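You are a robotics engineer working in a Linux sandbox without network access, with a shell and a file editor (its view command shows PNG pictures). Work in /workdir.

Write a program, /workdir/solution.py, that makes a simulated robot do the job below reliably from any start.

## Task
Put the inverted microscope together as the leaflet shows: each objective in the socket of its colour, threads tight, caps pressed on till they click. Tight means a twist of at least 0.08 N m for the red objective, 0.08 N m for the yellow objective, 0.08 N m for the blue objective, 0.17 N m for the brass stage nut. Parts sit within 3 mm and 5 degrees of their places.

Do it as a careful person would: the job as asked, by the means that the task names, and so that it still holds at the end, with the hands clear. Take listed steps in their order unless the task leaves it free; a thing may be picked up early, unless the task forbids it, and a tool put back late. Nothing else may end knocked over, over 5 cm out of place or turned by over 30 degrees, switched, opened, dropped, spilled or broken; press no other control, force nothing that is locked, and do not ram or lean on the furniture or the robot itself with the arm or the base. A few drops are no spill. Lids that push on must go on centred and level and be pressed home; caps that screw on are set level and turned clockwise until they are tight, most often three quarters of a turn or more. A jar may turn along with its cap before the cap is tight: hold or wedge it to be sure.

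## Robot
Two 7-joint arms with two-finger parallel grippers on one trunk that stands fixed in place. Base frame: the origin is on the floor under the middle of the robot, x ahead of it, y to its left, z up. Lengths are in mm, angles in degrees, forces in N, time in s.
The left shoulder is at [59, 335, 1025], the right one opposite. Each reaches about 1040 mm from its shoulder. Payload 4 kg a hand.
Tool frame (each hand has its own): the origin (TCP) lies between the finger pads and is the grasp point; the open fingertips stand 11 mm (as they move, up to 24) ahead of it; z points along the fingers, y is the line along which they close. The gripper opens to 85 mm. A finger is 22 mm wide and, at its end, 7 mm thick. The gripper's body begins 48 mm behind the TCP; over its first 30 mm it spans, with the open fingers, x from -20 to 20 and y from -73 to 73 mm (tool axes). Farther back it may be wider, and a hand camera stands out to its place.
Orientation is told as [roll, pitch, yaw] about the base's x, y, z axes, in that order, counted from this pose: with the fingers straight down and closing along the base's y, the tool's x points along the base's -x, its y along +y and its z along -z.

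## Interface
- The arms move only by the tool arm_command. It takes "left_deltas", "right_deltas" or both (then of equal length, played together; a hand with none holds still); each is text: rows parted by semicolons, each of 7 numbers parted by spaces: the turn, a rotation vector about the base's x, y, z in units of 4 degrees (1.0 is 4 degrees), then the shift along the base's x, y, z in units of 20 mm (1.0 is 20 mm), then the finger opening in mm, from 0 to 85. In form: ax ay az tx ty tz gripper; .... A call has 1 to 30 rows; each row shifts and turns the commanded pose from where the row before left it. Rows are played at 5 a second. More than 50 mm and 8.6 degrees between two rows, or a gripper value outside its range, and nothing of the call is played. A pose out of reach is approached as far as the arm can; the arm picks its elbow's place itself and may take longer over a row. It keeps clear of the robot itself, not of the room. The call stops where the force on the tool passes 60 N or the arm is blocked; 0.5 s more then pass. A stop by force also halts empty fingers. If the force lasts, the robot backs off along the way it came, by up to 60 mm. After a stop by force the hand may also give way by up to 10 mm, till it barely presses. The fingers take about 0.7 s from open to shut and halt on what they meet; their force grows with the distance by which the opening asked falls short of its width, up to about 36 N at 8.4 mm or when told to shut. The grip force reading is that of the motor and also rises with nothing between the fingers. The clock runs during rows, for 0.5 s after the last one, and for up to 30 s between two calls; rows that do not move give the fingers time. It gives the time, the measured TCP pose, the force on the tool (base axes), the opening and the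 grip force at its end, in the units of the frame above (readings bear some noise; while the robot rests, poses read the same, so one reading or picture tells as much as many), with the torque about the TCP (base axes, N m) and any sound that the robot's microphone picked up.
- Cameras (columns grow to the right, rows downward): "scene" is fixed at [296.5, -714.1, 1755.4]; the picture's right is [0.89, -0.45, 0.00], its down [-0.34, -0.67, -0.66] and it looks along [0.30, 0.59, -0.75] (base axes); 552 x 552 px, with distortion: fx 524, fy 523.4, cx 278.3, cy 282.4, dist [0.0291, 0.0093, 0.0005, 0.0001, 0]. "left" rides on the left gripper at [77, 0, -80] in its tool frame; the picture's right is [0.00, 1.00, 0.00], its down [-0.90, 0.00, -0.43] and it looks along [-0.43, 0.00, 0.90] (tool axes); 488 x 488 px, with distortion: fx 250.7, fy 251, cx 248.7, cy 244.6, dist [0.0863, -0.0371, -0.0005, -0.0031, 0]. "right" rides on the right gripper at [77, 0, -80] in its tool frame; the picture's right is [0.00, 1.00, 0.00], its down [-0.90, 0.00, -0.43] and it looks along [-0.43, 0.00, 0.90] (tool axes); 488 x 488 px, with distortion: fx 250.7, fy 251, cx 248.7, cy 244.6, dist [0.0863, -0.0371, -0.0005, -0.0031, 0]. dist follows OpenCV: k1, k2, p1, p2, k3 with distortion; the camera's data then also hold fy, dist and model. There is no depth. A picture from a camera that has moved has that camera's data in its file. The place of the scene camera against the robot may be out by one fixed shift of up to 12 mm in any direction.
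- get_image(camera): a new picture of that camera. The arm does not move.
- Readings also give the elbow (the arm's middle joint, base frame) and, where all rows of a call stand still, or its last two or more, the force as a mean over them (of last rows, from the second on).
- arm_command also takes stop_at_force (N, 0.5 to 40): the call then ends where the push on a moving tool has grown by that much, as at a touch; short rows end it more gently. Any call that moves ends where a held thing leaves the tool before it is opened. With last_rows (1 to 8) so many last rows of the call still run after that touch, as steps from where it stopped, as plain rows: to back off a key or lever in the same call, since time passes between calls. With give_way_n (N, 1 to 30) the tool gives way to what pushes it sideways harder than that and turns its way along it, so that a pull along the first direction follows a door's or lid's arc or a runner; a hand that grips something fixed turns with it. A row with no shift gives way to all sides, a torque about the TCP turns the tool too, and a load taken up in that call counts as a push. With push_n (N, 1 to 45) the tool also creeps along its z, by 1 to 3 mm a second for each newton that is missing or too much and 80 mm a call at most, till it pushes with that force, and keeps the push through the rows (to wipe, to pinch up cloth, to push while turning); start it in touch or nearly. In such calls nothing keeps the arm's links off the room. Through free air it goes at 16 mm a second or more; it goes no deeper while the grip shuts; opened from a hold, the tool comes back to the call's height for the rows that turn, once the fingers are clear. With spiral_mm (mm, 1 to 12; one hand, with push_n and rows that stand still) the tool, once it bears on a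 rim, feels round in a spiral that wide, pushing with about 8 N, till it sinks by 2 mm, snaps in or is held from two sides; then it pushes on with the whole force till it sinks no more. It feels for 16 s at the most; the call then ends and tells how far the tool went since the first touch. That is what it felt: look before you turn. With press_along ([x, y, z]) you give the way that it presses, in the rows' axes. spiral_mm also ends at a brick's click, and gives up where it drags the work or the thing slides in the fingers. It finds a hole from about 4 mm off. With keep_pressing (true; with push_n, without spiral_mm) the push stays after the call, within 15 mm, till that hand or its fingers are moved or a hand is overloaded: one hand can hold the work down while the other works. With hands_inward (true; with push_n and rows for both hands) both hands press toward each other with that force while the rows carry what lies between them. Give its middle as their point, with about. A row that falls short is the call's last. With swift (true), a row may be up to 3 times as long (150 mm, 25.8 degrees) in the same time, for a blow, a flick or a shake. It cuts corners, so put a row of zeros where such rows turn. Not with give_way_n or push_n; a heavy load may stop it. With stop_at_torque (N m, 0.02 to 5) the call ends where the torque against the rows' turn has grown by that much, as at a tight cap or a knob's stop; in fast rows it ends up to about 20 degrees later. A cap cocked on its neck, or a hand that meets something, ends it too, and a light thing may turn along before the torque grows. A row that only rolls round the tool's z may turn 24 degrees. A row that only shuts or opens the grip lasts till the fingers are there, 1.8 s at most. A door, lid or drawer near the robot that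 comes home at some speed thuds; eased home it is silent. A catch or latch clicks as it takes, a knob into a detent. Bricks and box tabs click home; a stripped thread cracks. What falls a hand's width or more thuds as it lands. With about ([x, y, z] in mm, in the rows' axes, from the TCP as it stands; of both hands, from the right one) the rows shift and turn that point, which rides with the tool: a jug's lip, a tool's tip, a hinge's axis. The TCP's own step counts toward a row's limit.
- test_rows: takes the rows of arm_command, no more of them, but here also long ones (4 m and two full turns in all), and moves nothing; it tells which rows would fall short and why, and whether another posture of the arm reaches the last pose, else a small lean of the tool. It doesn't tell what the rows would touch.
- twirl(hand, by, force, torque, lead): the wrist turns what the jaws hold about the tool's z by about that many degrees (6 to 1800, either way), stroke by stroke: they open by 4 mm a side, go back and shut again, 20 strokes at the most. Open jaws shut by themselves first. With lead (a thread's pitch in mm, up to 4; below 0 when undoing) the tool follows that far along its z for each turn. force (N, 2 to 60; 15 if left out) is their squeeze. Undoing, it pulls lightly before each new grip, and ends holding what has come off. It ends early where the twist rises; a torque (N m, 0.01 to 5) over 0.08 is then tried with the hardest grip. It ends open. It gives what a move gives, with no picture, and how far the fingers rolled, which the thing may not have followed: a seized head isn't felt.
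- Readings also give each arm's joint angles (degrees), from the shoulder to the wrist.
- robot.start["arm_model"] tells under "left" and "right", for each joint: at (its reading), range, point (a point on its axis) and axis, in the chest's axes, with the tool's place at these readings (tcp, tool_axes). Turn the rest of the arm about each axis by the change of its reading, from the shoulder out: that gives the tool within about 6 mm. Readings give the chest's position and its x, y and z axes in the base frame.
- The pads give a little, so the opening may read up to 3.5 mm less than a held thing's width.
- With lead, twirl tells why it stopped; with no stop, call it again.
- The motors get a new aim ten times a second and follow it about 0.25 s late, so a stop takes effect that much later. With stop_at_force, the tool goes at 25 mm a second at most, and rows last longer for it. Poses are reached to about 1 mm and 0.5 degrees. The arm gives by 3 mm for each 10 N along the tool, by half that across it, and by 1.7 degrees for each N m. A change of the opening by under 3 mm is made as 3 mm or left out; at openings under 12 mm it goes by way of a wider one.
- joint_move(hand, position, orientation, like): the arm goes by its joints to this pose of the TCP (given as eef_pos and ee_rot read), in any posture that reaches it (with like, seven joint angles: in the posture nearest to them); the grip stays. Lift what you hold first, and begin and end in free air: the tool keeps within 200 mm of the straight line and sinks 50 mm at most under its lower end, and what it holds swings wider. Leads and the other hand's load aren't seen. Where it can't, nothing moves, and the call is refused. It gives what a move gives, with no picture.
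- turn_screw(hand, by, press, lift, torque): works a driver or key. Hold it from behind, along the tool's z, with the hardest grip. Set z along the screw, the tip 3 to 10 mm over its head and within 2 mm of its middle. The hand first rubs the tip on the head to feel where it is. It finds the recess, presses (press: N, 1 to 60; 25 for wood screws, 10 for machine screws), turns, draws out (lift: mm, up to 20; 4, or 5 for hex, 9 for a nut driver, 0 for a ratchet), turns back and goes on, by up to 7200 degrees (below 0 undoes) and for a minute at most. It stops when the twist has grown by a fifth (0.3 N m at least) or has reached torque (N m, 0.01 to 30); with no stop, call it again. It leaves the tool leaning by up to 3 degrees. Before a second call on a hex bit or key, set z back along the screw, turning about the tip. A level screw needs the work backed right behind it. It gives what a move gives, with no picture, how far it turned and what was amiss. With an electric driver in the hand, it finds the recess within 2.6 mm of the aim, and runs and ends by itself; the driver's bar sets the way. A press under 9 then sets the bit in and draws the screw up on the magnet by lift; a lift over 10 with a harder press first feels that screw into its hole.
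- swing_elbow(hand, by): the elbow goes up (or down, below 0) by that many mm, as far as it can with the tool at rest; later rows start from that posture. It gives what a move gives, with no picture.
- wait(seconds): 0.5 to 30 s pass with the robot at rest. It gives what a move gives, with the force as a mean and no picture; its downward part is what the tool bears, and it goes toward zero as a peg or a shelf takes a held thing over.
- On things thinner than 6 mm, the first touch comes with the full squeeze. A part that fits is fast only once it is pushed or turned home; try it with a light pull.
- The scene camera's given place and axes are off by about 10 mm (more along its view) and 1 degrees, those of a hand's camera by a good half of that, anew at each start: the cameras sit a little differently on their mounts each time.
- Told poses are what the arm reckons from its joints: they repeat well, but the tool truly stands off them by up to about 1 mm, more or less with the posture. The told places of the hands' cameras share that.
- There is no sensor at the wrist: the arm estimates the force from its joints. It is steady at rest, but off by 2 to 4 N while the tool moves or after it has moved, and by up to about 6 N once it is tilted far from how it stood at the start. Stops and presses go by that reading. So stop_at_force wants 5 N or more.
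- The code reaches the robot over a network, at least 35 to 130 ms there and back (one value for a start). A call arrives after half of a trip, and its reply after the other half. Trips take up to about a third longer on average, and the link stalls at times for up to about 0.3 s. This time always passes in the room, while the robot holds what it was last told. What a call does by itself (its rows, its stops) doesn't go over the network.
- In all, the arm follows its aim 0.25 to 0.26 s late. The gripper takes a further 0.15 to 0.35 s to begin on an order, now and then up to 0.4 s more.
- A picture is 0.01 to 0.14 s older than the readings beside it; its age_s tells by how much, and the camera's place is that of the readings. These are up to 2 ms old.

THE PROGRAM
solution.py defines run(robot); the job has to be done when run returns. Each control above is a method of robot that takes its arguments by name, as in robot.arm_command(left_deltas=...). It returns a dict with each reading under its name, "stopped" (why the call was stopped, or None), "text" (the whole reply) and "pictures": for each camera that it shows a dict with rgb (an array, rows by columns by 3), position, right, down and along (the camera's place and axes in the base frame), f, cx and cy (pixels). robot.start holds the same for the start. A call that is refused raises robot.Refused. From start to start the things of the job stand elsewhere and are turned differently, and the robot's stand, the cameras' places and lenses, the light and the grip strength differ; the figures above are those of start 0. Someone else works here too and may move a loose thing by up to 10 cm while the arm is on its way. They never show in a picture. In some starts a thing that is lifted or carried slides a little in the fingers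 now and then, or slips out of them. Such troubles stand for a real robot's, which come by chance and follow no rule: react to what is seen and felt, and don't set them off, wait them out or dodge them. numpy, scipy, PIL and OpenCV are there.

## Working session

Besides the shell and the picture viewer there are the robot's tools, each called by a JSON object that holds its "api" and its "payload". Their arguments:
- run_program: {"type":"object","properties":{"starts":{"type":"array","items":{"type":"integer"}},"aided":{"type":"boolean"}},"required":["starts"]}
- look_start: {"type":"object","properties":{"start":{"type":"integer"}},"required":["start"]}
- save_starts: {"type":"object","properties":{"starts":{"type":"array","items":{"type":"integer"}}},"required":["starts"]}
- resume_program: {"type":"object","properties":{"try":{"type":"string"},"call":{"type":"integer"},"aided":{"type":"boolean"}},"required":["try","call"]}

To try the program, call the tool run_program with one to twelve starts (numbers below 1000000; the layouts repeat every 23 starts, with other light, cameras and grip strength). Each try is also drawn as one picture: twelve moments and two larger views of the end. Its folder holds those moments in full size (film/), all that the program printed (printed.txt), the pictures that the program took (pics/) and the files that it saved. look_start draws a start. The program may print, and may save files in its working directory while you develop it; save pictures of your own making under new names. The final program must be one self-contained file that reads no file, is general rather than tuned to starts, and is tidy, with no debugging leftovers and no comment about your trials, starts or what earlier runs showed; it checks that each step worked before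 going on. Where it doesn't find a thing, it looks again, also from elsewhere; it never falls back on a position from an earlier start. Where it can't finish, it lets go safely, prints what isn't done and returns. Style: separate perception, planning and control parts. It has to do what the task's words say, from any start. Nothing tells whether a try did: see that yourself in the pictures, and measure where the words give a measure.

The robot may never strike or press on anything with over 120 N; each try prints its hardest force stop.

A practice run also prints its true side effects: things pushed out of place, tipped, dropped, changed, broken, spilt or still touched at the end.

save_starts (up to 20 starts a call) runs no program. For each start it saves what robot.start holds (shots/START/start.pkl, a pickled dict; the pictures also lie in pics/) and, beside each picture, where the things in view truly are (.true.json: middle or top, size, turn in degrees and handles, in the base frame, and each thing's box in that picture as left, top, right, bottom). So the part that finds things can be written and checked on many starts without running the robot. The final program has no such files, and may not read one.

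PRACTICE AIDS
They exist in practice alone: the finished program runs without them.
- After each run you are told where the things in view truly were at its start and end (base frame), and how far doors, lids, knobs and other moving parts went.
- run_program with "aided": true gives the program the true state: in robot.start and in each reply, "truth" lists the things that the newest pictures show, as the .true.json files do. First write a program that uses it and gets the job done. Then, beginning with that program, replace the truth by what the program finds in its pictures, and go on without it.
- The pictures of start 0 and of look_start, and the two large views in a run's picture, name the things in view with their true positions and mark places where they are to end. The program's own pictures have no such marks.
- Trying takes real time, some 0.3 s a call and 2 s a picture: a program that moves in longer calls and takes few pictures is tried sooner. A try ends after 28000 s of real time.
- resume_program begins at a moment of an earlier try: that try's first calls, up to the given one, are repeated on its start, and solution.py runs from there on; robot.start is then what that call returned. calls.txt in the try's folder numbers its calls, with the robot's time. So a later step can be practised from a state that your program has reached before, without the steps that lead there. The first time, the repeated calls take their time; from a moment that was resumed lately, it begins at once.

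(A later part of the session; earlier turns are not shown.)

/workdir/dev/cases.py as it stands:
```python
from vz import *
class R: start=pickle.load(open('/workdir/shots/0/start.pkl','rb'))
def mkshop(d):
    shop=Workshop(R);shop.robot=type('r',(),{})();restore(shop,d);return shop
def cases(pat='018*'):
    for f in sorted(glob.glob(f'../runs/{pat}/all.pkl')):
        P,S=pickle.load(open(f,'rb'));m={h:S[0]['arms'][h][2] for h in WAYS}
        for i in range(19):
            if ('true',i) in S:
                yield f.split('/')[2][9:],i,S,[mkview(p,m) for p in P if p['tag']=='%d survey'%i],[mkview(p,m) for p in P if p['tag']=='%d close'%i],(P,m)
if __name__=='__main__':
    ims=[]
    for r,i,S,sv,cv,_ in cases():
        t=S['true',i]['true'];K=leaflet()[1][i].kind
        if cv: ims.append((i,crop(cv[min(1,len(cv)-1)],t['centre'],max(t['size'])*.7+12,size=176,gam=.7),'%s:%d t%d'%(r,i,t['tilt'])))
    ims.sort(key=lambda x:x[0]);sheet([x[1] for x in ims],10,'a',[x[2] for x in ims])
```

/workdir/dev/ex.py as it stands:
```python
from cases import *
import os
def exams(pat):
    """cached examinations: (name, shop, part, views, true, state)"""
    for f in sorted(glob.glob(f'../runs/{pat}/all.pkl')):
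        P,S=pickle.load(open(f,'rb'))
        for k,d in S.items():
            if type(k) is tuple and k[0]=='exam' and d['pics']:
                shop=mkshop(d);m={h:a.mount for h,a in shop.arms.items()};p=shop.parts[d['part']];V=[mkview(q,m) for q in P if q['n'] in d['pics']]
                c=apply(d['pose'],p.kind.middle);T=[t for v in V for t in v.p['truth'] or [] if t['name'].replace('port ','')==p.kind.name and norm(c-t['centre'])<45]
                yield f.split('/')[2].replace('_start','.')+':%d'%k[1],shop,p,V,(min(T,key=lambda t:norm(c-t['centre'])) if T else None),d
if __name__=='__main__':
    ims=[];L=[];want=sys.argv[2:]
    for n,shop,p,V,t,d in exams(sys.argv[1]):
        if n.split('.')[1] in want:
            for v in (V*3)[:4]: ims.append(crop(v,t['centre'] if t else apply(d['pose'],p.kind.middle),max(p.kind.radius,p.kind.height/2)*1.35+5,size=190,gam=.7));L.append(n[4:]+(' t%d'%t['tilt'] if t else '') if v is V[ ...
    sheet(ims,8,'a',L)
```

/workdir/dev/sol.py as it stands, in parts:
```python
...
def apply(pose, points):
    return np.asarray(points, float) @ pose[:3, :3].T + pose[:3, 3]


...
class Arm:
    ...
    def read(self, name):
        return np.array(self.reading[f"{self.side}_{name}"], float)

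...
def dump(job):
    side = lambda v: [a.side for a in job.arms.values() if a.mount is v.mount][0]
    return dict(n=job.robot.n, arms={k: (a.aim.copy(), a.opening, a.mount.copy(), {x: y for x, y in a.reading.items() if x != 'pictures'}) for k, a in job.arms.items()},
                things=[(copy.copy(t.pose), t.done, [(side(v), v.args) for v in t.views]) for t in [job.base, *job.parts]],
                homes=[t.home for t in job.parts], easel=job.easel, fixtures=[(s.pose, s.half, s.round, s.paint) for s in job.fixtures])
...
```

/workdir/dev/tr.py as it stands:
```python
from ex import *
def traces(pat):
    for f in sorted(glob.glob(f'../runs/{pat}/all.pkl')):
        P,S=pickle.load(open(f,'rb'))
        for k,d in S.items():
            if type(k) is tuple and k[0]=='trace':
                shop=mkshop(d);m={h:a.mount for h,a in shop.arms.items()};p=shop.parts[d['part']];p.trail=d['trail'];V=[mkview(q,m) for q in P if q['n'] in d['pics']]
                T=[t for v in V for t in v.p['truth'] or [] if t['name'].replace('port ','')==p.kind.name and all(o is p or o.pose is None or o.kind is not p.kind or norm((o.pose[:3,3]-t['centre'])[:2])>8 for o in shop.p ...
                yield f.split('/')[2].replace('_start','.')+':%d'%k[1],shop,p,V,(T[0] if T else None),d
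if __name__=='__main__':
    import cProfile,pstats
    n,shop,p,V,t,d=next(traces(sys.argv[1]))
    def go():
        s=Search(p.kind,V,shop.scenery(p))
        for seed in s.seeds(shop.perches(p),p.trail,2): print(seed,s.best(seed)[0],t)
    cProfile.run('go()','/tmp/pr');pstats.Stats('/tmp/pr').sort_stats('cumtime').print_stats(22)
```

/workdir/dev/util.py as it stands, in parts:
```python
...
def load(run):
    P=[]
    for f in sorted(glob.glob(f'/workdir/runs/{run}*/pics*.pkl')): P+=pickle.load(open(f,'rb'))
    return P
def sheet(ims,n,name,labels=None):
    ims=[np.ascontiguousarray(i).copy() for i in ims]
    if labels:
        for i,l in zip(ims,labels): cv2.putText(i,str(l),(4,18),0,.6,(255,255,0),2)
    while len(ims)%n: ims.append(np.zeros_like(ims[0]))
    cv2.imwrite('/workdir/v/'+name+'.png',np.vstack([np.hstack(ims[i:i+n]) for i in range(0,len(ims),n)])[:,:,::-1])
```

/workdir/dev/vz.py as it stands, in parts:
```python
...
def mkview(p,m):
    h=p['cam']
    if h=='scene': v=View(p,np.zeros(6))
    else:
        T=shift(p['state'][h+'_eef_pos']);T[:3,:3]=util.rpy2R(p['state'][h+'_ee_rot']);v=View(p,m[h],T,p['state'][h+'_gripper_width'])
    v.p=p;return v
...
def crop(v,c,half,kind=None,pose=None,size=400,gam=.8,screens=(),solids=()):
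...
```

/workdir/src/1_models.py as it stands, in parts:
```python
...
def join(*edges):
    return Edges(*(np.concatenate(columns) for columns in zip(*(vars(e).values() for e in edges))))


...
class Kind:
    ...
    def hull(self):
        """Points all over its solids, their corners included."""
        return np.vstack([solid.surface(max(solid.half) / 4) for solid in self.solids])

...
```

{"api": "run_program", "payload": {"starts": [23,37,38,25,35], "aided": true}}

```text
start 23: the program ran to its end; ended at 8699 s after 3014 calls; force stops 0; side effects: none; picture: runs/024_start23/film.png
truly, at the start (base frame, mm): stage plate middle [681.0, 239.0, 925.0], turned -106.0 degrees; blue dish ring middle [758.0, 406.0, 908.0], turned -99.0 degrees; pink culture dish middle [802.0, 294.0, 906.0], turned -91.0 degrees; binocular head middle [535.0, -158.0, 941.0], turned -87.0 degrees; eyepiece middle [586.0, -276.0, 926.0], turned -67.0 degrees; eyepiece middle [591.0, -340.0, 926.0], turned -80.0 degrees; lamp pillar middle [734.0, -197.0, 994.0], turned -87.0 degrees; condenser middle [663.0, -305.0, 928.0], turned -88.0 degrees; green filter middle [500.0, -455.0, 906.0], turned -124.0 degrees; red objective middle [571.0, 271.0, 923.0], turned -95.0 degrees; yellow objective middle [567.0, 222.0, 927.0], turned -95.0 degrees; blue objective middle [576.0, 321.0, 931.0], turned -95.0 degrees; black socket stopper middle [562.0, 172.0, 916.0], turned -95.0 degrees; brass stage nut middle [581.0, 376.0, 908.0], turned -99.0 degrees; brass stage nut middle [679.0, 421.0, 908.0], turned -106.0 degrees; grey eyecup middle [512.0, -371.0, 908.0], turned -91.0 degrees
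truly, at the end (base frame, mm): stage plate middle [686.0, -8.0, 1039.0], turned -99.0 degrees; blue dish ring middle [687.0, -7.0, 1039.0], turned -140.0 degrees; pink culture dish middle [688.0, -7.0, 1049.0], turned -120.0 degrees; binocular head middle [533.0, 17.0, 1037.0], turned -99.0 degrees; eyepiece middle [493.0, -8.0, 1071.0], turned -58.0 degrees; eyepiece middle [503.0, 53.0, 1071.0], turned 6.0 degrees; lamp pillar middle [577.0, -197.0, 925.0], turned 70.0 degrees; condenser middle [623.0, -320.0, 928.0], turned -9.0 degrees; green filter middle [536.0, -392.0, 916.0], turned 174.0 degrees; red objective middle [635.0, 366.0, 912.0], turned 174.0 degrees; black socket stopper middle [621.0, 2.0, 982.0], turned -109.0 degrees; brass stage nut middle [675.0, -77.0, 1044.0], turned 161.0 degrees; brass stage nut middle [629.0, 401.0, 908.0], turned 34.0 degrees; grey eyecup middle [516.0, -302.0, 918.0], turned -22.0 degrees; grey eyecup middle [570.0, -219.0, 907.0], turned -92.0 degrees; red port cap middle [559.0, 13.0, 1056.0], turned -83.0 degrees
red objective: it did not stay where it was set down
red objective: no hand can take it from where it lies
red objective: it is nowhere to be seen
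brass stage nut: the fingers met something on their way to it
brass stage nut: the fingers met something on their way to it
brass stage nut: the fingers met something on their way to it
pink culture dish: it is no longer where it was
lamp pillar: the right arm was stopped: stopped in row 7 (right hand): the held thing left the tool; the commanded pose is now the measured one
lamp pillar: the left arm fell short of its aim
lamp pillar: the left arm fell short of its aim
condenser: it met nothing where its seat should be
condenser: it met nothing where its seat should be
condenser: it met nothing where its seat should be
The microscope is assembled.

start 37: the program ran to its end; ended at 5904 s after 2182 calls; force stops 0; side effects: none; picture: runs/024_start37/film.png
truly, at the start (base frame, mm): stage plate middle [714.0, -115.0, 925.0], turned -123.0 degrees; blue dish ring middle [888.0, -28.0, 908.0], turned -128.0 degrees; pink culture dish middle [817.0, -170.0, 906.0], turned -123.0 degrees; binocular head middle [393.0, -386.0, 941.0], turned -115.0 degrees; eyepiece middle [357.0, -506.0, 926.0], turned -132.0 degrees; eyepiece middle [322.0, -552.0, 926.0], turned -142.0 degrees; lamp pillar middle [583.0, -546.0, 994.0], turned -93.0 degrees; condenser middle [437.0, -585.0, 928.0], turned -99.0 degrees; green filter middle [321.0, -688.0, 906.0], turned -115.0 degrees; red objective middle [613.0, -59.0, 923.0], turned -134.0 degrees; yellow objective middle [578.0, -95.0, 927.0], turned -134.0 degrees; blue objective middle [648.0, -24.0, 931.0], turned -134.0 degrees; black socket stopper middle [543.0, -131.0, 916.0], turned -134.0 degrees; brass stage nut middle [662.0, 46.0, 908.0], turned -150.0 degrees; brass stage nut middle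 [703.0, 25.0, 908.0], turned -125.0 degrees; grey eyecup middle [285.0, -600.0, 908.0], turned -103.0 degrees
truly, at the end (base frame, mm): stage plate middle [617.0, -328.0, 1039.0], turned -127.0 degrees; blue dish ring middle [618.0, -329.0, 1039.0], turned -140.0 degrees; pink culture dish middle [619.0, -330.0, 1049.0], turned -125.0 degrees; binocular head middle [493.0, -235.0, 1037.0], turned -127.0 degrees; eyepiece middle [483.0, -189.0, 1071.0], turned 152.0 degrees; eyepiece middle [446.0, -239.0, 1071.0], turned -105.0 degrees; lamp pillar middle [230.0, -468.0, 972.0], turned -87.0 degrees; condenser middle [385.0, -617.0, 928.0], turned 51.0 degrees; green filter middle [320.0, -686.0, 916.0], turned 97.0 degrees; red objective middle [613.0, -61.0, 925.0], turned -136.0 degrees; black socket stopper middle [565.0, -289.0, 982.0], turned 160.0 degrees; brass stage nut middle [576.0, -384.0, 1044.0], turned -19.0 degrees; brass stage nut middle [659.0, -272.0, 1044.0], turned 148.0 degrees; grey eyecup middle [469.0, -179.0, 1092.0], turned 70.0 degrees; grey eyecup middle [432.0, -229.0, 1092.0], turned 152.0 degrees; red port cap middle [514.0, -251.0, 1056.0], turned 123.0 degrees
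red objective: it is no longer where it was
red objective: it is no longer where it was
red objective: it is no longer where it was
lamp pillar: the right arm fell short of its aim
lamp pillar: the right arm fell short of its aim
lamp pillar: there is no clear way for the right hand
condenser: it met nothing where its seat should be
condenser: it met nothing where its seat should be
condenser: it met nothing where its seat should be
The microscope is assembled.

start 38: the program ran to its end; ended at 5255 s after 1995 calls; force stops 0; side effects: inv head on the floor; inv port on the floor; inv ocular0 on the floor; inv ocular1 on the floor; inv pillar is still touched; picture: runs/024_start38/film.png
truly, at the start (base frame, mm): stage plate middle [704.0, 182.0, 925.0], turned -107.0 degrees; blue dish ring middle [740.0, 379.0, 908.0], turned -95.0 degrees; pink culture dish middle [824.0, 128.0, 906.0], turned -98.0 degrees; binocular head middle [500.0, -180.0, 941.0], turned -97.0 degrees; eyepiece middle [542.0, -320.0, 926.0], turned -124.0 degrees; eyepiece middle [533.0, -389.0, 926.0], turned -102.0 degrees; lamp pillar middle [665.0, -235.0, 994.0], turned -99.0 degrees; condenser middle [638.0, -333.0, 928.0], turned -124.0 degrees; green filter middle [582.0, -422.0, 906.0], turned -75.0 degrees; red objective middle [591.0, 269.0, 923.0], turned -93.0 degrees; yellow objective middle [588.0, 219.0, 927.0], turned -93.0 degrees; blue objective middle [593.0, 319.0, 931.0], turned -93.0 degrees; black socket stopper middle [586.0, 169.0, 916.0], turned -93.0 degrees; brass stage nut middle [592.0, 378.0, 908.0], turned -98.0 degrees; brass stage nut middle [655.0, 399.0, 908.0], turned -120.0 degrees; grey eyecup middle [451.0, -371.0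, 908.0], turned -97.0 degrees
truly, at the end (base frame, mm): stage plate middle [695.0, -40.0, 1039.0], turned -102.0 degrees; blue dish ring middle [694.0, -40.0, 1039.0], turned -123.0 degrees; pink culture dish middle [824.0, 128.0, 906.0], turned -98.0 degrees; binocular head middle [343.0, -46.0, 48.0], turned -100.0 degrees; eyepiece middle [-256.0, -454.0, 16.0], turned 26.0 degrees; lamp pillar middle [724.0, 380.0, 1030.0], turned 94.0 degrees; condenser middle [643.0, -380.0, 922.0], turned -168.0 degrees; green filter middle [592.0, -443.0, 906.0], turned -73.0 degrees; black socket stopper middle [630.0, -26.0, 982.0], turned -86.0 degrees; brass stage nut middle [604.0, 361.0, 913.0], turned -139.0 degrees; brass stage nut middle [681.0, -108.0, 1044.0], turned 33.0 degrees; grey eyecup middle [457.0, -369.0, 908.0], turned -106.0 degrees; grey eyecup middle [487.0, -496.0, 908.0], turned -127.0 degrees; red port cap middle [318.0, -26.0, 48.0], turned -3.0 degrees; lamp house middle [670.0, -433.0, 923.0], turned -131.0 degrees; lens holder middle [590.0, 244.0, 905.0], turned -93.0 degrees
brass stage nut: the left arm was stopped: stopped in row 20 (left hand): the held thing left the tool; the commanded pose is now the measured one
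brass stage nut: the left arm was stopped: stopped in row 21 (left hand): the held thing left the tool; the commanded pose is now the measured one
brass stage nut: no hand can take it from where it lies
brass stage nut: no hand can take it from where it lies
brass stage nut: no hand can take it from where it lies
pink culture dish: it is no longer where it was
pink culture dish: it is no longer where it was
pink culture dish: it is no longer where it was
grey eyecup: it does not go in
grey eyecup: it met nothing where its seat should be
grey eyecup: it met nothing where its seat should be
grey eyecup: it met nothing where its seat should be
grey eyecup: it met nothing where its seat should be
grey eyecup: it met nothing where its seat should be
lamp pillar: there is no clear way for the left hand
lamp pillar: the fingers met something on their way to it
lamp pillar: the fingers met something on their way to it
Traceback (most recent call last):
  File "solution.py", line 2060, in run
    try: _run(spy)
  File "solution.py", line 1963, in run
    install(shop, part)
  File "solution.py", line 2043, in install
    try: _install(job, part)
  File "solution.py", line 2076, in _install
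    a = Fitting(job, part, *plan_transfer(part, job.obstacles(part))); arm = a.arm
TypeError: Value after * must be an iterable, not NoneType

start 25: the program ran to its end; ended at 4110 s after 1601 calls; force stops 0; side effects: none; picture: runs/024_start25/film.png
truly, at the start (base frame, mm): stage plate middle [574.0, 444.0, 925.0], turned -82.0 degrees; blue dish ring middle [603.0, 638.0, 908.0], turned -88.0 degrees; pink culture dish middle [709.0, 521.0, 906.0], turned -100.0 degrees; binocular head middle [549.0, -11.0, 941.0], turned -72.0 degrees; eyepiece middle [653.0, -101.0, 926.0], turned -98.0 degrees; eyepiece middle [619.0, -161.0, 926.0], turned -79.0 degrees; lamp pillar middle [733.0, 44.0, 994.0], turned -84.0 degrees; condenser middle [740.0, -66.0, 928.0], turned -86.0 degrees; green filter middle [642.0, -227.0, 906.0], turned -107.0 degrees; red objective middle [474.0, 427.0, 923.0], turned -79.0 degrees; yellow objective middle [483.0, 378.0, 927.0], turned -79.0 degrees; blue objective middle [464.0, 476.0, 931.0], turned -79.0 degrees; black socket stopper middle [492.0, 329.0, 916.0], turned -79.0 degrees; brass stage nut middle [475.0, 630.0, 908.0], turned -67.0 degrees; brass stage nut middle [514.0, 594.0, 908.0], turned -81.0 degrees; grey eyecup middle [554.0, -164.0, 908.0], turned -88.0 degrees
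truly, at the end (base frame, mm): stage plate middle [665.0, 217.0, 1039.0], turned -79.0 degrees; blue dish ring middle [665.0, 218.0, 1039.0], turned -117.0 degrees; pink culture dish middle [666.0, 218.0, 1049.0], turned -119.0 degrees; binocular head middle [512.0, 187.0, 1037.0], turned -79.0 degrees; eyepiece middle [472.0, 210.0, 1071.0], turned 48.0 degrees; eyepiece middle [483.0, 150.0, 1071.0], turned 31.0 degrees; lamp pillar middle [503.0, 122.0, 1107.0], turned 10.0 degrees; condenser middle [761.0, -92.0, 928.0], turned -109.0 degrees; green filter middle [642.0, -227.0, 906.0], turned -108.0 degrees; red objective middle [627.0, 242.0, 989.0], turned -65.0 degrees; blue objective middle [640.0, 177.0, 997.0], turned -87.0 degrees; brass stage nut middle [679.0, 147.0, 1044.0], turned 125.0 degrees; grey eyecup middle [453.0, 207.0, 1091.0], turned -68.0 degrees; grey eyecup middle [466.0, 147.0, 1092.0], turned -44.0 degrees; red port cap middle [538.0, 191.0, 1056.0], turned 148.0 degrees; lamp house middle [749.0, -156.0, 923.0], turned -68.0 degrees
black socket stopper: it is no longer where it was
black socket stopper: no hand can take it from where it lies
black socket stopper: no hand can take it from where it lies
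yellow objective: the fingers met something on their way to it
yellow objective: the fingers met something on their way to it
yellow objective: the fingers met something on their way to it
brass stage nut: no hand can take it from where it lies
brass stage nut: no hand can take it from where it lies
brass stage nut: no hand can take it from where it lies
red cap: the fingers did not close on it
lamp pillar: there is no clear way for the left hand
lamp pillar: the fingers met something on their way to it
lamp pillar: the left arm was stopped: stopped in row 16 (left hand): the held thing left the tool; the commanded pose is now the measured one
ution.py", line 439, in within
    local = inv(self.place) @ self.pose
  File "solution.py", line 433, in place
    return (self.parent.pose if self.parent.done else self.parent.place) @ self.seat
           ~~~~~~~~~~~~~~~~~~~~~~~~~~~~~~~~~~~~~~~~~~~~~~~~~~~~~~~~~~~~~~^~~~~~~~~~~
ValueError: matmul: Input operand 0 does not have enough dimensions (has 0, gufunc core with signature (n?,k),(k,m?)->(n?,m?) requires 1)

start 35: the program ran to its end; ended at 7990 s after 2833 calls; force stops 0; side effects: inv blue on the floor; picture: runs/024_start35/film.png
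truly, at the start (base frame, mm): stage plate middle [580.0, 436.0, 925.0], turned -77.0 degrees; blue dish ring middle [677.0, 630.0, 908.0], turned -84.0 degrees; pink culture dish middle [681.0, 515.0, 906.0], turned -63.0 degrees; binocular head middle [589.0, 18.0, 941.0], turned -82.0 degrees; eyepiece middle [692.0, -113.0, 926.0], turned -102.0 degrees; eyepiece middle [614.0, -173.0, 926.0], turned -76.0 degrees; lamp pillar middle [726.0, 4.0, 994.0], turned -82.0 degrees; condenser middle [771.0, -141.0, 928.0], turned -106.0 degrees; green filter middle [630.0, -272.0, 906.0], turned -66.0 degrees; red objective middle [461.0, 405.0, 923.0], turned -73.0 degrees; yellow objective middle [476.0, 357.0, 927.0], turned -73.0 degrees; blue objective middle [447.0, 453.0, 931.0], turned -73.0 degrees; black socket stopper middle [491.0, 309.0, 916.0], turned -73.0 degrees; brass stage nut middle [557.0, 586.0, 908.0], turned -109.0 degrees; brass stage nut middle [492.0, 618.0, 908.0], turned -67.0 degrees; grey eyecup middle [549.0, -198.0, 908.0], turned -79.0 degrees
truly, at the end (base frame, mm): stage plate middle [667.0, 195.0, 1039.0], turned -82.0 degrees; blue dish ring middle [666.0, 196.0, 1039.0], turned -116.0 degrees; pink culture dish middle [666.0, 196.0, 1049.0], turned -93.0 degrees; binocular head middle [511.0, 173.0, 1037.0], turned -82.0 degrees; eyepiece middle [472.0, 199.0, 1071.0], turned -89.0 degrees; eyepiece middle [1084.0, -191.0, 916.0], turned -2.0 degrees; lamp pillar middle [646.0, -69.0, 925.0], turned 117.0 degrees; green filter middle [516.0, 26.0, 916.0], turned -112.0 degrees; red objective middle [629.0, 223.0, 989.0], turned -29.0 degrees; blue objective middle [241.0, 431.0, 12.0], turned -110.0 degrees; black socket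 stopper middle [564.0, 72.0, 912.0], turned 83.0 degrees; brass stage nut middle [656.0, 265.0, 1044.0], turned -71.0 degrees; brass stage nut middle [676.0, 126.0, 1044.0], turned -45.0 degrees; grey eyecup middle [454.0, 197.0, 1092.0], turned -45.0 degrees; grey eyecup middle [548.0, -253.0, 908.0], turned -94.0 degrees; red port cap middle [537.0, 177.0, 1056.0], turned -126.0 degrees
black socket stopper: it is no longer where it was
black socket stopper: no hand can take it from where it lies
black socket stopper: no hand can take it from where it lies
red objective: the left arm was stopped: stopped in row 4 (left hand): the held thing left the tool; the commanded pose is now the measured one
blue objective: it is nowhere to be seen
blue objective: it is nowhere to be seen
blue objective: it is nowhere to be seen
eyepiece: the right arm was stopped: stopped in row 6 (right hand): the held thing left the tool; the commanded pose is now the measured one
eyepiece: the right arm was stopped: stopped in row 5 (right hand): the held thing left the tool; the commanded pose is now the measured one
eyepiece: the right arm was stopped: stopped in row 6 (right hand): the held thing left the tool; the commanded pose is now the measured one
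grey eyecup: the right arm was stopped: stopped in row 15 (right hand): the held thing left the tool; the commanded pose is now the measured one
grey eyecup: it met nothing where its seat should be
grey eyecup: it met nothing where its seat should be
lamp pillar: there is no clear way for the left hand
lamp pillar: the fingers met something on their way to it
lamp pillar: there is no clear way for the left hand
condenser: the left arm fell short of its aim
condenser: it met nothing where its seat should be
condenser: it met nothing where its seat should be
green filter: the left arm fell short of its aim
green filter: the left arm fell short of its aim
green filter: there is no clear way for the right hand
The microscope is assembled.
```

```bash
cd /workdir/dev; grep -h END ../runs/024*/notes.txt; cat > tab.py <<'E'
import sys,glob
for f in sorted(sum([glob.glob(f'../runs/{a}*/notes.txt') for a in sys.argv[1:]],[])):
    out=[]
    for b in open(f).read().split('== ')[1:]:
        out.append(b.split()[0]+':'+'r'*b.count('put down')+'x'*b.count('back out')+'F'*b.count('FAILED'))
    print(f.split('/')[2],' '.join(o for o in out if o[-1]!=':'))
E
python tab.py 024; cat notes.py
```

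```text
   END t 8698.60 real 9664 cpu 2902 MB 1224 calls 3014 pics 925
   END t 4110.40 real 4889 cpu 1293 MB 827 calls 1601 pics 539
   END t 7989.80 real 9004 cpu 2700 MB 1221 calls 2833 pics 921
   END t 5903.80 real 6903 cpu 1748 MB 1026 calls 2182 pics 687
   END t 5255.10 real 6674 cpu 1936 MB 962 calls 1995 pics 642
024_start23 1:rrrF 5:rr 6:rrxxxF 8:x 10:r 13:rrrrrrrrrrrrrrrrF 14:rrrrrrrrrrrrrrrrF 15:rxxxF 16:rrrrxxxF 17:rrrrrrrrrrrrrrrrF 18:r
024_start25 0:rxF 2:rxxxF 5:rr 6:F 10:rr 11:r 12:rrx 15:rxF
024_start35 0:rxF 1:rrrx 3:F 5:rr 6:rr 9:r 11:rrxxxF 13:rrrrrr 14:rrrxxxF 15:rrxxF 16:rrrrrrxxxF 17:rrrrrrrrrrrrxxF 18:r
024_start37 1:xxxF 2:rr 3:r 5:rrr 6:rr 10:rr 13:rr 15:rrxxF 16:rrrxxxF 17:rrrrrrrrrrrrrrrrF
024_start38 1:r 2:r 5:rrrrxx 6:F 8:xxxF 13:rrrxxxF 14:rrrxxxF 15:rrrxxF
import sys,glob,re
t=open(glob.glob(f'/workdir/runs/{sys.argv[1]}/notes.txt')[0]).read()
for b in t.split('== ')[1:]:
    if b.split()[0] in sys.argv[2:]:
        b=b.replace('; the commanded pose is now the measured one','').replace("the held thing left the tool",'LEFT').replace("tool went since the first touch",'went')
        L=[re.sub(r'(\d\d)\.\d*',r'\1',re.sub(' +',' ',l.strip())) for l in b.strip().split('\n')]
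        if 'r' in sys.argv: L=[l for l in L if l.split()[0] not in('plan','step','width','trace','leads')]
        print('==',sys.argv[1],' | '.join(l[:300 if l[:5]=='leads' else 110] for l in L))
```

```bash
cd /workdir/dev; for a in "23 13" "23 17" "37 17"; do set -- $a; python notes.py 024_start$1 r $2 | sed 's/grey eyecup//g; s/green filter//g' | cut -c1-1150; done
```

```text
== 024_start23 13  call 1363 t 3657 | close look 1.00 [ 514 -370 900] [ 0.67 -0.32] | easel 79 [-45 0.] 12 | found  0.98 [ 507 -365 900] | examined  5 0.72 [ 507 -365 914 ] 180 | TRUE tilt 0 err [ 0.8 1.3 -0.7] | exam 1404 | righting right 35 22 48 -42 [ 525 -297 917] 90 | put down [-0.48 1.79 -1.12] | examined  5 0.67 [ 525 -296 915] 90 | TRUE tilt 90 err [ 0.7 0.2 -1.9] | exam 1423 | righting right 35 22 48 -42 [ 583 -292 900 ] 0.00 | put down [ 0.78 0.64 -0.85] | examined  5 0.70 [ 583 -290 913] 178 | TRUE tilt 180 err [ 1.4 0.6 -1.2] | exam 1443 | righting right 35 22 46 -42 [ 553 -347 917] 90 | put down [-0.68 0.41 -1.25] | examined  5 0.70 [ 553 -344 914] 90 | TRUE tilt 90 err [ 1.6 0.7 -2.3] | exam 1463 | righting right 35 22 -30 60 [ 550 -155 900 ] 0.00 | put down [-0.15 -0.22 -1.86] | examined  5 0.73 [ 551 -158 914 ] 180 | TRUE tilt 0 err [ 0.6 0.7 -0.7] | exam 1483 | righting left 35 22 60 -30 [ 503 -245 917] 90 | put down [ 0.23 0.01 -6.23] | examined  5 0.67 [ 503 -247 914] 90 | TRUE tilt 90 err [ 1.5 0.7 -2.2] | exam 1507 | righting right 35 22 48 -42 [ 569 -215 900 ] 0.00 | put down [ 2.09 -0.04 -1.13] | examined  5 0
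== 024_start23 17  call 2547 t 7363 | close look 1.00 [ 501 -455 900] [ 0.55 -1.36] | easel 78 [-45 0.] 12 | found  1.00 [ 497 -459 900] | examined  5 0.70 [ 497 -460 913 ] 180 | TRUE tilt 0 err [1.8 0.9 0.5] | exam 2588 | righting right 32 15 -0.00 0.00 [ 501 -454 913 ] 180 | put down [ 0.5 0.59 -0.21] | examined  5 0.73 [ 501 -454 910] 180 | TRUE tilt 0 err [ 1.8 -0.4 -1.8] | exam 2606 | righting left 32 31 48 -42 [ 452 -342 915 ] 90 | put down [-0.01 0.15 -0.72] | examined  5 0.58 [ 456 -339 913] 90 | TRUE tilt 90 err [ 1. -0. -1.7] | exam 2629 | righting right 32 29 -36 54 [ 532 -388 900 ] 0.00 | put down [ 1.41 -0.9 -0.1 ] | examined  5 0.76 [ 534 -392 913 ] 180 | TRUE tilt 180 err [1.6 0.8 0.5] | exam 2651 | righting left 32 31 48 -42 [ 452 -342 915 ] 90 | put down [-0.51 -0.45 0.45] | examined  5 0.61 [ 454 -341 912] 90 | TRUE tilt 90 err [ 0.8 0.9 -3.2] | exam 2674 | righting right 32 29 -36 54 [ 532 -388 900 ] 0.00 | put down [-0.01 -0.53 -0.29] | examined  5 0.73 [ 533 -392 910] 180 | TRUE tilt 0 err [ 1.2 0.3 -1.8] | exam 2694 | righting right 32 15 0.00 -0.00 [ 532 -388 913 ] 180 | put down [ 0.88 0.5 -2.23] | examined  
== 024_start37 17  call 1781 t 4833 | close look 1.00 [ 320 -687 900] [ 0.32 -0.07] | easel 79 [-50 0.] -8 | found  1.00 [ 318 -684 900] | examined  5 0.79 [ 318 -684 913 ] 180 | TRUE tilt 0 err [-1.1 0.8 0.5] | exam 1822 | righting right 32 15 0.00 -0.00 [ 319 -687 913 ] 180 | put down [ 0.01 -0.31 0.1 ] | examined  5 0.80 [ 319 -688 913 ] 180 | TRUE tilt 0 err [-0.4 0. 0.5] | exam 1842 | righting right 32 29 -42 48 [ 313 -688 915 ] 90 | put down [-0.09 -0.81 0.87] | examined  5 0.73 [ 310 -676 915 ] 90 | TRUE tilt 90 err [-1.1 0. -0.1] | exam 1861 | righting right 32 9.80 -6.00 -6.00 [ 322 -681 915 ] 90 | put down [-0.2 0.91 -0.1 ] | examined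  5 0.76 [ 319 -680 915 ] 90 | TRUE tilt 90 err [-0.8 0.9 -0.1] | exam 1880 | righting right 32 31 -42 48 [ 319 -687 900 ] 0.00 | put down [0.96 0.08 0.39] | examined  5 0.82 [ 320 -688 913 ] 180 | TRUE tilt 180 err [-0.8 0.7 0.5] | exam 1899 | righting right 32 29 -42 48 [ 313 -688 915 ] 90 | put down [-0.79 0.38 0.52] | examined  5 0.72 [ 311 -686 915 ] 90 | TRUE tilt 90 err [-1.2 0.3 -0.1] | exam 1918 | righting right 32 9.80 -6.00 -6.00 [ 322 -681 915 ] 90 | put down [ 0.29 -0.38 -0.3 ] | 
```

```bash
cd /workdir/dev; cat > b3.py <<'E'
from tr import *
import os
# cache exam/trace cases of runs as one small file each
os.makedirs('case',exist_ok=True)
def strip(d): return dict(d,things=[(a,b,[]) for a,b,c in d['things']])
for r in sorted(glob.glob('../runs/%s*'%sys.argv[1])):
    r=r.split('/')[-1]
    for w,src in (('e',exams),('t',traces)):
        for n,shop,p,V,t,d in src(r): pickle.dump((n,strip(d),[v.p for v in V],t),open('case/%s_%d_%s.pkl'%(w,d['part'],n[1:]),'wb'))
E
python b3.py 024; python - <<'E'
import pickle,os
os.chdir('/workdir/dev')
for w in 'et':
    for c in pickle.load(open('b%s.pkl'%w,'rb')): pickle.dump(c,open('case/%s_%d_%s.pkl'%(w,c[1]['part'],c[0][1:]),'wb'))
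E
cat > cs.py <<'E'
from ex import *
def case(f):
    n,d,P,t=pickle.load(open(f if f.endswith('pkl') else glob.glob('case/?_*_%s.pkl'%f)[0],'rb'))
    shop=mkshop(d);m={h:a.mount for h,a in shop.arms.items()};return n[1:],shop,shop.parts[d['part']],[mkview(q,m) for q in P],t,d
def allcases(w,i): return (case(f) for f in sorted(glob.glob('case/%s_%d_*.pkl'%(w,i))))
def centre(K,q): return apply(q,(K.hull.max(0)+K.hull.min(0))/2)
if __name__=='__main__':
    ims=[];L=[];k=int(sys.argv[1]);z=float(sys.argv[2])
    for a in sys.argv[3:]:
        n,shop,p,V,t,d=case(a)
        for j,v in enumerate((V[::2]+V[1::2])[:k]): ims.append(crop(v,t['centre'] if t else apply(d['pose'],p.kind.middle),max(p.kind.radius,p.kind.height/2)*z,size=200,gam=.75));L.append(n[3:]+(' t%d'%t['tilt'] if t else '') if j==0 else '')
    sheet(ims,6,'a',L)
E
ls case | cut -d_ -f1,2 | sort | uniq -c | tr '\n' ' ' | tr -s ' '; python cs.py 3 1.4 24.23:1404 24.23:1443 24.23:2588 24.23:2651 24.37:1822 24.37:1899 24.23:1423 24.37:1861
```

```text
 15 e_0 34 e_1 13 e_10 18 e_11 8 e_12 39 e_13 25 e_14 27 e_15 40 e_16 49 e_17 7 e_18 19 e_2 20 e_3 15 e_4 26 e_5 17 e_6 8 e_7 12 e_8 10 e_9 14 t_0 14 t_1 6 t_10 9 t_11 7 t_12 10 t_13 9 t_14 15 t_15 23 t_16 6 t_17 4 t_18 14 t_2 11 t_3 14 t_4 9 t_5 11 t_6 8 t_7 12 t_8 9 t_9 
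```

View /workdir/v/a.png

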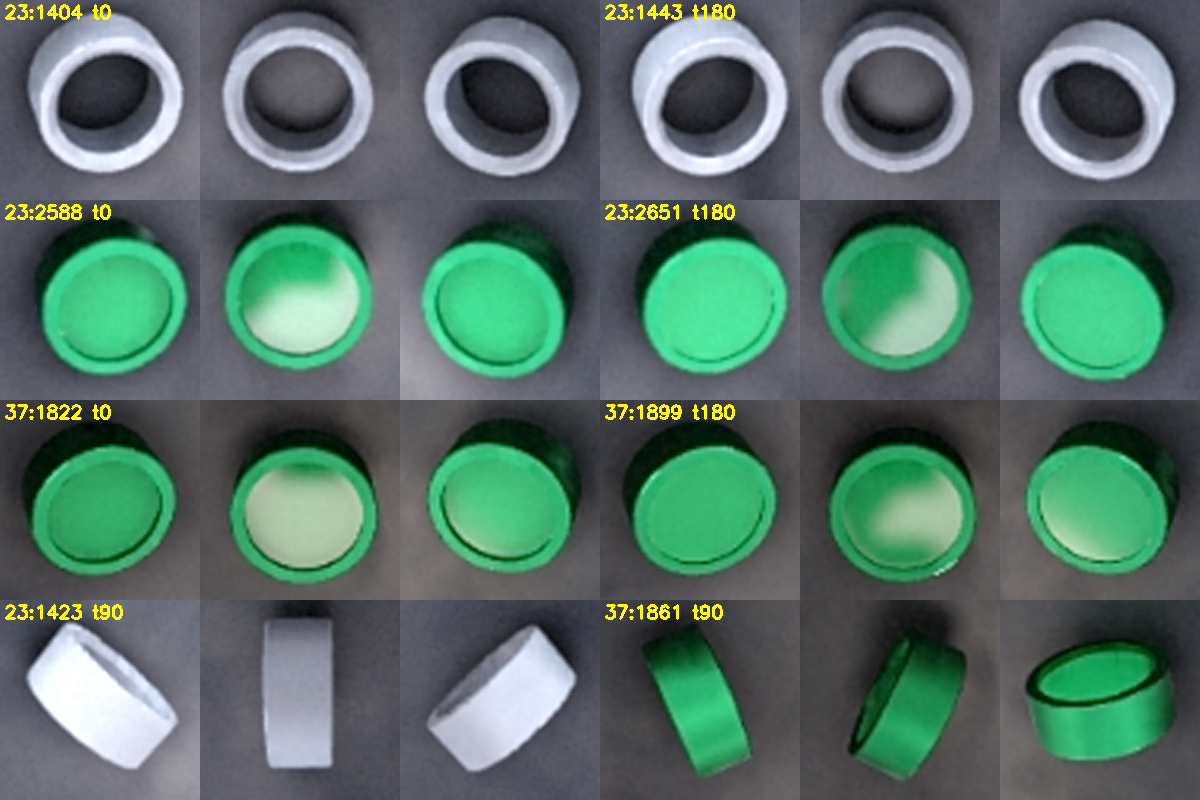

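```bash
cd /workdir/dev; cat > nn.sh <<'E'
#!/bin/bash
# nn.sh RUN width "start part"...
r=$1; w=$2; shift; shift
for a in "$@"; do python notes.py ${r}_start${a% *} r ${a#* } | sed -E 's/(grey eyecup|green filter|black socket stopper|(red|yellow|blue) objective|brass stage nut|pink culture dish|lamp pillar|condenser|eyepiece) //g; s/\| easel [^|]*//g; s/\[ /[/g; s/ \]/]/g; s/([0-9]\.[0-9])[0-9]([] ])/\1\2/g; s/\| exam /#/g; s/\| TRUE tilt/T/g; s/examined/ex/g' | cut -c1-$w; done
E
chmod +x nn.sh; ./nn.sh 024 900 "25 0" "35 0" "23 1" "37 1" "25 2" "38 8" "23 6" "25 6" "38 6"
```

```text
== 024_start25 0 call 45 t 79 | close look 1.0 [492 329 906] [0.3 0.8] | found 0.7 [489 327 906] | ex 5 0.6 [497 327 910] 34 T 36 err [0.4 -0.5 -1.9] #84 | righting left 22 15 -1.6 -36 [470 553 900] 0.0 | put down [-0.2 0.4 -1.2] | ex 5 0.4 [469 554 900] 0.0 T 0 err [-0.2 0.9 -0.5] #103 | close look 0.0 [470 554 900] [0.7 -0.3] | back out it is no longer where it was | found 0.6 [791 615 906] | ex 5 0.4 [792 614 906] 0.0 T 0 err [322 60 6.] #136 | found 0.6 [792 613 906] | ex 5 0.4 [794 612 905] 45 T 0 err [326 51 2.] #164 | FAILED | TRUTH [-95 369 10] tilt 0 yaw -23 err [326 51 2.]
== 024_start35 0 call 45 t 81 | close look 1.0 [491 308 906] [0.0 -0.6] | found 0.8 [492 310 906] | ex 5 0.6 [487 304 911] 45 T 47 err [-0.3 -0.4 -0.4] #82 | righting left 22 16 -3.9 42 [517 27 900] 0.0 | put down [0.9 -0.4 0.0] | ex 5 0.4 [516 27 900] 0.0 T 0 err [-0.2 1.2 -0.5] #102 | close look 0.2 [520 26 900] [3.7 -0.7] | back out it is no longer where it was | found 0.7 [781 475 906] | ex 5 0.5 [782 469 916] 90 T 0 err [269 434 6.8] #136 | found 0.6 [773 504 906] | ex 5 0.4 [768 506 929] 80 T 0 err [261 482 20] #166 | FAILED | TRUTH [-139 -146 10] tilt 0 yaw -101 err [261 482 20]
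== 024_start23 1 call 104 t 239 | close look 1.0 [571 270 906] [-0.3 0.2] | ex 5 0.6 [616 269 932] 180 T 180 err [-0. -0.7 0.4] #152 | righting left 24 8.8 -0.0 0.0 [630 397 932] 180 | put down [0.0 1.2 -0.3] | ex 5 0.7 [630 398 932] 180 T 180 err [0.4 -1.3 0.4] #170 | righting left 23 14 -42 45 [620 410 912] 92 | put down [-0.6 0.1 0.3] | ex 5 0.5 [623 412 912] 92 T 92 err [0.1 -2. -0.2] #190 | righting left 23 16 -26 66 [630 397 900] 0.0 | put down [-0.1 0.7 1.9] | ex 5 0.3 [629 398 932] 180 T 0 err [-0.1 -1.1 0.4] #210 | found 0.8 [632 397 906] | ex 5 0.3 [630 398 900] 0.0 T 0 err [0. -1.3 0.4] #238 | ex 5 0.3 [668 17 959] 41 T 0 err [31 -374 55] #249 | ex 5 0.2 [814 282 912] 92 T 0 err [170 -109 -4.2] #260 | found 0.7 [630 396 906] | ex 5 0.3 [630 398 900] 0.0 T 0 err [0.1 -1.2 0.4] #288 | ex 5 0.3 [669 33 958] 32 T 0 err [30 -369 56] #299 | ex 5 0.3 [664 18 957] 34 T 0 err [29 -373 
== 024_start37 1 call 106 t 239 | close look 1.0 [613 -62 906] [-0.4 -1.1] | ex 5 0.3 [623 -277 959] 41 T 17 err [-1.7 -220 45] #151 | ex 5 0.4 [614 -61 909] 0.0 T 17 err [-0.2 -0.4 0.2] #162 | ex 5 0.3 [829 -161 912] 92 T 17 err [200 -108 -14] #173 | ex 5 0.3 [575 -101 932] 180 T 17 err [-39 -40 -9.6] #184 | close look 0.5 [619 -63 909] [4.8 -2.5] | back out it is no longer where it was | ex 5 0.4 [614 -61 909] 0.0 T 17 err [-0.1 -0.6 -0.2] #225 | ex 5 0.3 [623 -279 959] 41 T 17 err [-2.1 -220 45] #236 | close look 0.4 [619 -64 909] [4.5 -2.4] | back out it is no longer where it was | found 0.6 [619 -63 906] | ex 5 0.4 [615 -61 909] 0.0 T 17 err [0. -0.4 -0.3] #269 | close look 0.4 [619 -63 909] [4.4 -2.4] | back out it is no longer where it was | FAILED | TRUTH [-128 213 26] tilt 17 yaw -136 err [0. -0.4 -0.3]
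== 024_start25 2 call 278 t 764 | close look 1.0 [483 378 906] [0.3 0.6] | ex 5 0.7 [485 401 930] 116 T 116 err [1.2 0.3 -0.7] #325 | righting left 23 9.7 -14 10 [469 533 912] 91 | sidestep [-5.6 5.6 2.] | put down [0.8 -1.4 19] | ! 334 {'the left went': [2.7, 6.1, -7.2], 'stopped in row 2 (left hand)': 'it sank and bears again, or is held | ex 5 0.6 [478 551 912] 91 T 91 err [0.5 -0.1 -0.2] #346 | righting left 23 15 -31 60 [657 579 900] 0.0 | back out the fingers met something on their way to it | ex 5 0.6 [478 552 912] 91 T 91 err [0.3 0.2 -0.2] #389 | righting left 23 15 -31 60 [657 579 900] 0.0 | back out the fingers met something on their way to it | ex 5 0.6 [478 552 912] 91 T 91 err [0.4 0.2 -0.2] #432 | righting left 23 15 -31 60 [657 579 900] 0.0 | back out the fingers met something on their way to it | FAILED | TRUTH [-78 384 12] tilt 91 yaw -15 err [0.4 0.2 -0.2]
== 024_start38 8 call 959 t 2507 | close look 0.3 [823 127 900] [0.2 -0.7] | drop failed it is no longer where it was | found 0.9 [823 128 900] | ex 5 0.8 [823 127 900] 0.0 T 0 err [-0.2 -0.1 0.5] #993 | close look 0.3 [823 127 900] [0.1 -0.1] | back out it is no longer where it was | found 0.9 [823 128 900] | ex 5 0.8 [823 128 900] 0.0 T 0 err [-0.2 0. 0.5] #1026 | close look 0.3 [824 127 900] [0.2 -0.4] | back out it is no longer where it was | found 0.9 [823 128 900] | ex 5 0.8 [823 127 900] 0.0 T 0 err [-0.3 -0. 0.5] #1061 | close look 0.3 [823 127 900] [0.0 -0.3] | back out it is no longer where it was | FAILED | TRUTH [127 188 5.9] tilt 0 yaw -98 err [-0.3 -0. 0.5]
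== 024_start23 6 call 748 t 2208 | close look 0.9 [678 419 900] [-0.2 0.1] | found 0.9 [626 426 900] | ex 5 0.6 [625 427 914] 178 T 180 err [-0.1 -0.8 -1.8] #785 | righting left 25 44 -16 72 [629 406 912] 90 | put down [1.1 0.1 1.8] | ex 5 0.5 [633 408 910] 90 T 90 err [-0. -1.3 -2.8] #805 | righting left 25 23 -24 66 [630 397 900] 0.0 | put down [-0.5 -0.3 1.4] | ex 5 0.6 [629 400 898] 1.7 T 0 err [0.6 -1.1 -1.8] #825 | close look 1.0 [629 399 898] [0.1 -0.0] | back out the fingers met something on their way to it | found 1.0 [629 399 900] | ex 5 0.7 [629 399 898] 0.9 T 0 err [0.5 -1.2 -1.2] #860 | close look 1.0 [629 399 898] [0.1 -0.0] | back out the fingers met something on their way to it | found 0.9 [629 399 900] | ex 5 0.7 [629 399 898] 2.3 T 0 err [0.7 -1.2 -1.6] #895 | close look 1.0 [629 399 898] [-0.2 -0.0] | back out the fingers met something on their way to it | FAILED | TRU
== 024_start25 6 call 716 t 1991 | close look 1.0 [475 631 900] [-0.4 1.4] | ex 5 0.5 [463 610 912] 90 T 90 err [0.2 0.1 -0.6] #763 | ex 5 0.6 [463 609 912] 90 T 90 err [0. -0. -0.6] #801 | ex 5 0.6 [463 610 912] 90 T 90 err [0.1 0.1 -0.6] #840 | FAILED | TRUTH [-94 418 13] tilt 90 yaw -9.0 err [0.1 0.1 -0.6]
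== 024_start38 6 call 779 t 2053 | close look 1.0 [592 378 900] [0.1 -0.6] | ex 5 0.6 [599 366 912] 90 T 90 err [0.5 -0.3 -0.6] #826 | ex 5 0.6 [599 366 912] 90 T 90 err [0.4 -0.3 -0.6] #864 | ex 5 0.6 [599 366 912] 90 T 90 err [0.5 -0.4 -0.6] #902 | FAILED | TRUTH [-133 374 13] tilt 90 yaw -139 err [0.5 -0.4 -0.6]
```

```bash
cd /workdir/dev
./nn.sh 024 1000 "38 13" "35 11" "38 5" "35 1" "35 14"
```

```text
== 024_start38 13 call 1296 t 3216 | close look 1.0 [452 -371 900] [-0.2 -0.7] | found 0.9 [456 -363 900] | ex 5 0.8 [456 -363 900] 0.0 T 0 err [0.2 0. -0.7] #1337 | close look 1.0 [456 -364 900] [0.0 -0.4] | ! 1342 {'stopped in row 1 (right hand)': 'LEFT'} | in hand 0.4 0.4 [0.2 0. -0.7] [-0. -0.3 0.] | insert 9.6 [-0.3 -0.1] | ! 1353 {'the right went': [-0.5, 0.1, -0.5]} | after spiral 9.4 [-0.2 0.6] | insert 9.5 [-0.7 0.4] | ! 1360 {'the right went': [-0.3, -0.3, -0.6]} | after spiral 9.0 [-2.0 1.1] | insert 8.7 [0.8 -0.8] | ! 1366 {'the right went': [0.2, 0.3, -0.6]} | after spiral 8.0 [1.5 -0.4] | insert 8.1 [0.4 0.1] | ! 1373 {'the right went': [-0.3, 0.0, -0.4]} | after spiral 8.0 [0.7 0.5] | insert 8.1 [-1.8 -0.2] | ! 1378 {'the right went': [-0.2, 0.0, -0.4]} | after spiral 7.7 [-1.7 0.1] | insert 8.3 [0.9 -2.2] | ! 1385 {'the right went': [-1.5, -3.9, 0.0]} | after spiral 8.1 [-2.5 -2.4] | back out it does not go in | ! 1388 {'heard': 'thud, thud, thud, thud'} | put down [1.6
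== 024_start35 11 call 1259 t 3521 | close look 1.0 [650 -132 900] [0.3 0.2] | ex 5 0.6 [634 -136 914] 90 T 90 err [1.4 1.2 -1.4] #1304 | righting left 31 12 48 -42 [652 -126 900] 0.0 | put down [-0.5 -0.3 -0.5] | ex 5 0.4 [651 -127 900] 0.0 T 0 err [0.6 0.9 -0.2] #1327 | close look 1.0 [651 -126 900] [0.4 0.3] | ! 1335 {'stopped in row 6 (right hand)': 'LEFT'} | back out the right arm was stopped: stopped in row 6 (right hand): LEFT | ex 5 0.6 [678 -145 913] 88 T 90 err [1.2 1.1 -1.5] #1374 | righting right 31 9.0 7.9 6.0 [630 -108 915] 90 | put down [0.0 0.4 -0.4] | ex 5 0.6 [629 -109 913] 88 T 90 err [0.7 0.9 -1.6] #1393 | righting right 31 40 -13 72 [517 27 900] 0.0 | ! 1398 {'stopped in row 5 (right hand)': 'LEFT'} | back out the right arm was stopped: stopped in row 5 (right hand): LEFT | ex 5 0.5 [644 -127 913] 87 T 90 err [0.8 0.4 -1.5] #1437 | ex 5 0.0 [521 157 1075] 150 T 40 err [44 -28 -18] #1448 | ex 5 0.0 [670 -199 942] 90 T 90 err [19 -75 26] #1459 | ex 5 0.0 [435 101 951
== 024_start38 5 call 498 t 1314 | close look 1.0 [654 398 900] [-0.0 -0.3] | found 1.0 [629 350 900] | ex 5 0.8 [628 350 916] 180 T 180 err [0.3 -0.2 -0.] #536 | righting left 25 21 12 12 [655 399 916] 180 | ! 541 {'stopped in row 20 (left hand)': 'LEFT'} | back out the left arm was stopped: stopped in row 20 (left hand): LEFT | found 0.8 [650 387 900] | ex 5 0.8 [649 389 916] 180 T 180 err [0.6 -0.1 -0.] #572 | righting left 25 18 0.0 -0.0 [655 399 916] 180 | put down [0.7 -0.5 0.2] | ex 5 0.8 [655 398 916] 180 #590 | righting left 25 18 0.0 -0.0 [655 399 916] 180 | put down [0.8 0.6 -0.1] | ex 5 0.8 [655 399 916] 180 T 180 err [-0.2 0.5 -0.] #608 | righting left 25 18 0.0 -0.0 [655 399 916] 180 | ! 613 {'stopped in row 21 (left hand)': 'LEFT'} | back out the left arm was stopped: stopped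 in row 21 (left hand): LEFT | found 0.8 [655 399 900] | ex 5 0.8 [654 401 916] 180 T 180 err [-0.1 0.1 -0.] #644 | righting left 25 44 -18 72 [654 408 912] 90 | put down [-0.1 -0.8 0.4] | ex 5 0.6 [
== 024_start35 1 call 166 t 405 | close look 1.0 [461 404 906] [-0.0 0.0] | found 0.9 [466 384 906] | ex 5 0.4 [467 385 900] 0.0 T 0 err [-0.3 -0.1 -10] #203 | close look 0.8 [468 382 900] [0.9 -3.8] | ! 212 {'stopped in row 4 (left hand)': 'LEFT'} | back out the left arm was stopped: stopped in row 4 (left hand): LEFT | ex 5 0.7 [517 388 932] 180 T 180 err [0.5 0.2 0.4] #253 | righting left 23 6.0 0.0 0.0 [517 27 932] 180 | put down [1.1 1.0 19] | ! 261 {'the left went': [-1.1, -0.3, 0.0]} | ex 5 0.5 [516 28 950] 180 T 180 err [-0.1 0.9 -1.6] #274 | righting right 23 15 -30 57 [561 -132 912] 92 | put down [0.7 0.6 -0.4] | ex 5 0.6 [565 -127 912] 92 T 92 err [0.8 0.6 -0.2] #296 | righting right 23 35 -14 78 [590 -233 900] 0.0 | put down [1.1 0.9 1.8] | ex 5 0.4 [592 -233 900] 0.0 T 0 err [0.3 0.8 0.4] #315 | close look 1.0 [591 -233 900] [-0.4 -0.6] | in hand 0.7 0.9 [-0.8 0. -0.2] [-0. -1.0 -0.] | insert -0.6 [0.2 0.1] | stroke 859 32 | stroke 892 18 | stroke 1076 6.7 | stroke 1082 6.
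== 024_start35 14 call 1736 t 4831 | close look 1.0 [543 -254 900] [0.4 -0.1] | found 0.9 [544 -251 899] | ex 5 0.7 [544 -251 900] 0.0 T 0 err [0.8 0.5 -0.7] #1778 | close look 1.0 [545 -251 900] [0.2 0.1] | ! 1787 {'stopped in row 15 (right hand)': 'LEFT'} | back out the right arm was stopped: stopped in row 15 (right hand): LEFT | put down [-0.6 -0.8 -0.9] | found 0.9 [550 -251 899] | ex 5 0.7 [549 -251 900] 0.0 T 0 err [0.7 0.6 -0.7] #1822 | close look 1.0 [550 -250 900] [0.3 0.3] | in hand 0.6 0.6 [-0.2 0. 0.5] [0. -0.1 0.] | insert -11 [-0.9 -0.4] | back out it met nothing where its seat should be | put down [-0.5 -0.0 -1.2] | found 0.9 [548 -250 899] | ex 5 0.8 [548 -251 900] 0.0 T 0 err [0.9 0.9 -0.7] #1870 | close look 1.0 [549 -250 900] [0.3 0.2] | in hand 0.4 0.6 [0.2 0. -0.2] [-0. 0.6 -0.] | insert -11 [0.2 -0.2] | back out it met nothing where its seat should be | put down [-0.2 -1.3 -0.6] | FAILED | TRUTH [-79 -365 74] tilt 87 yaw -144 err [-57 -68 -66]
```

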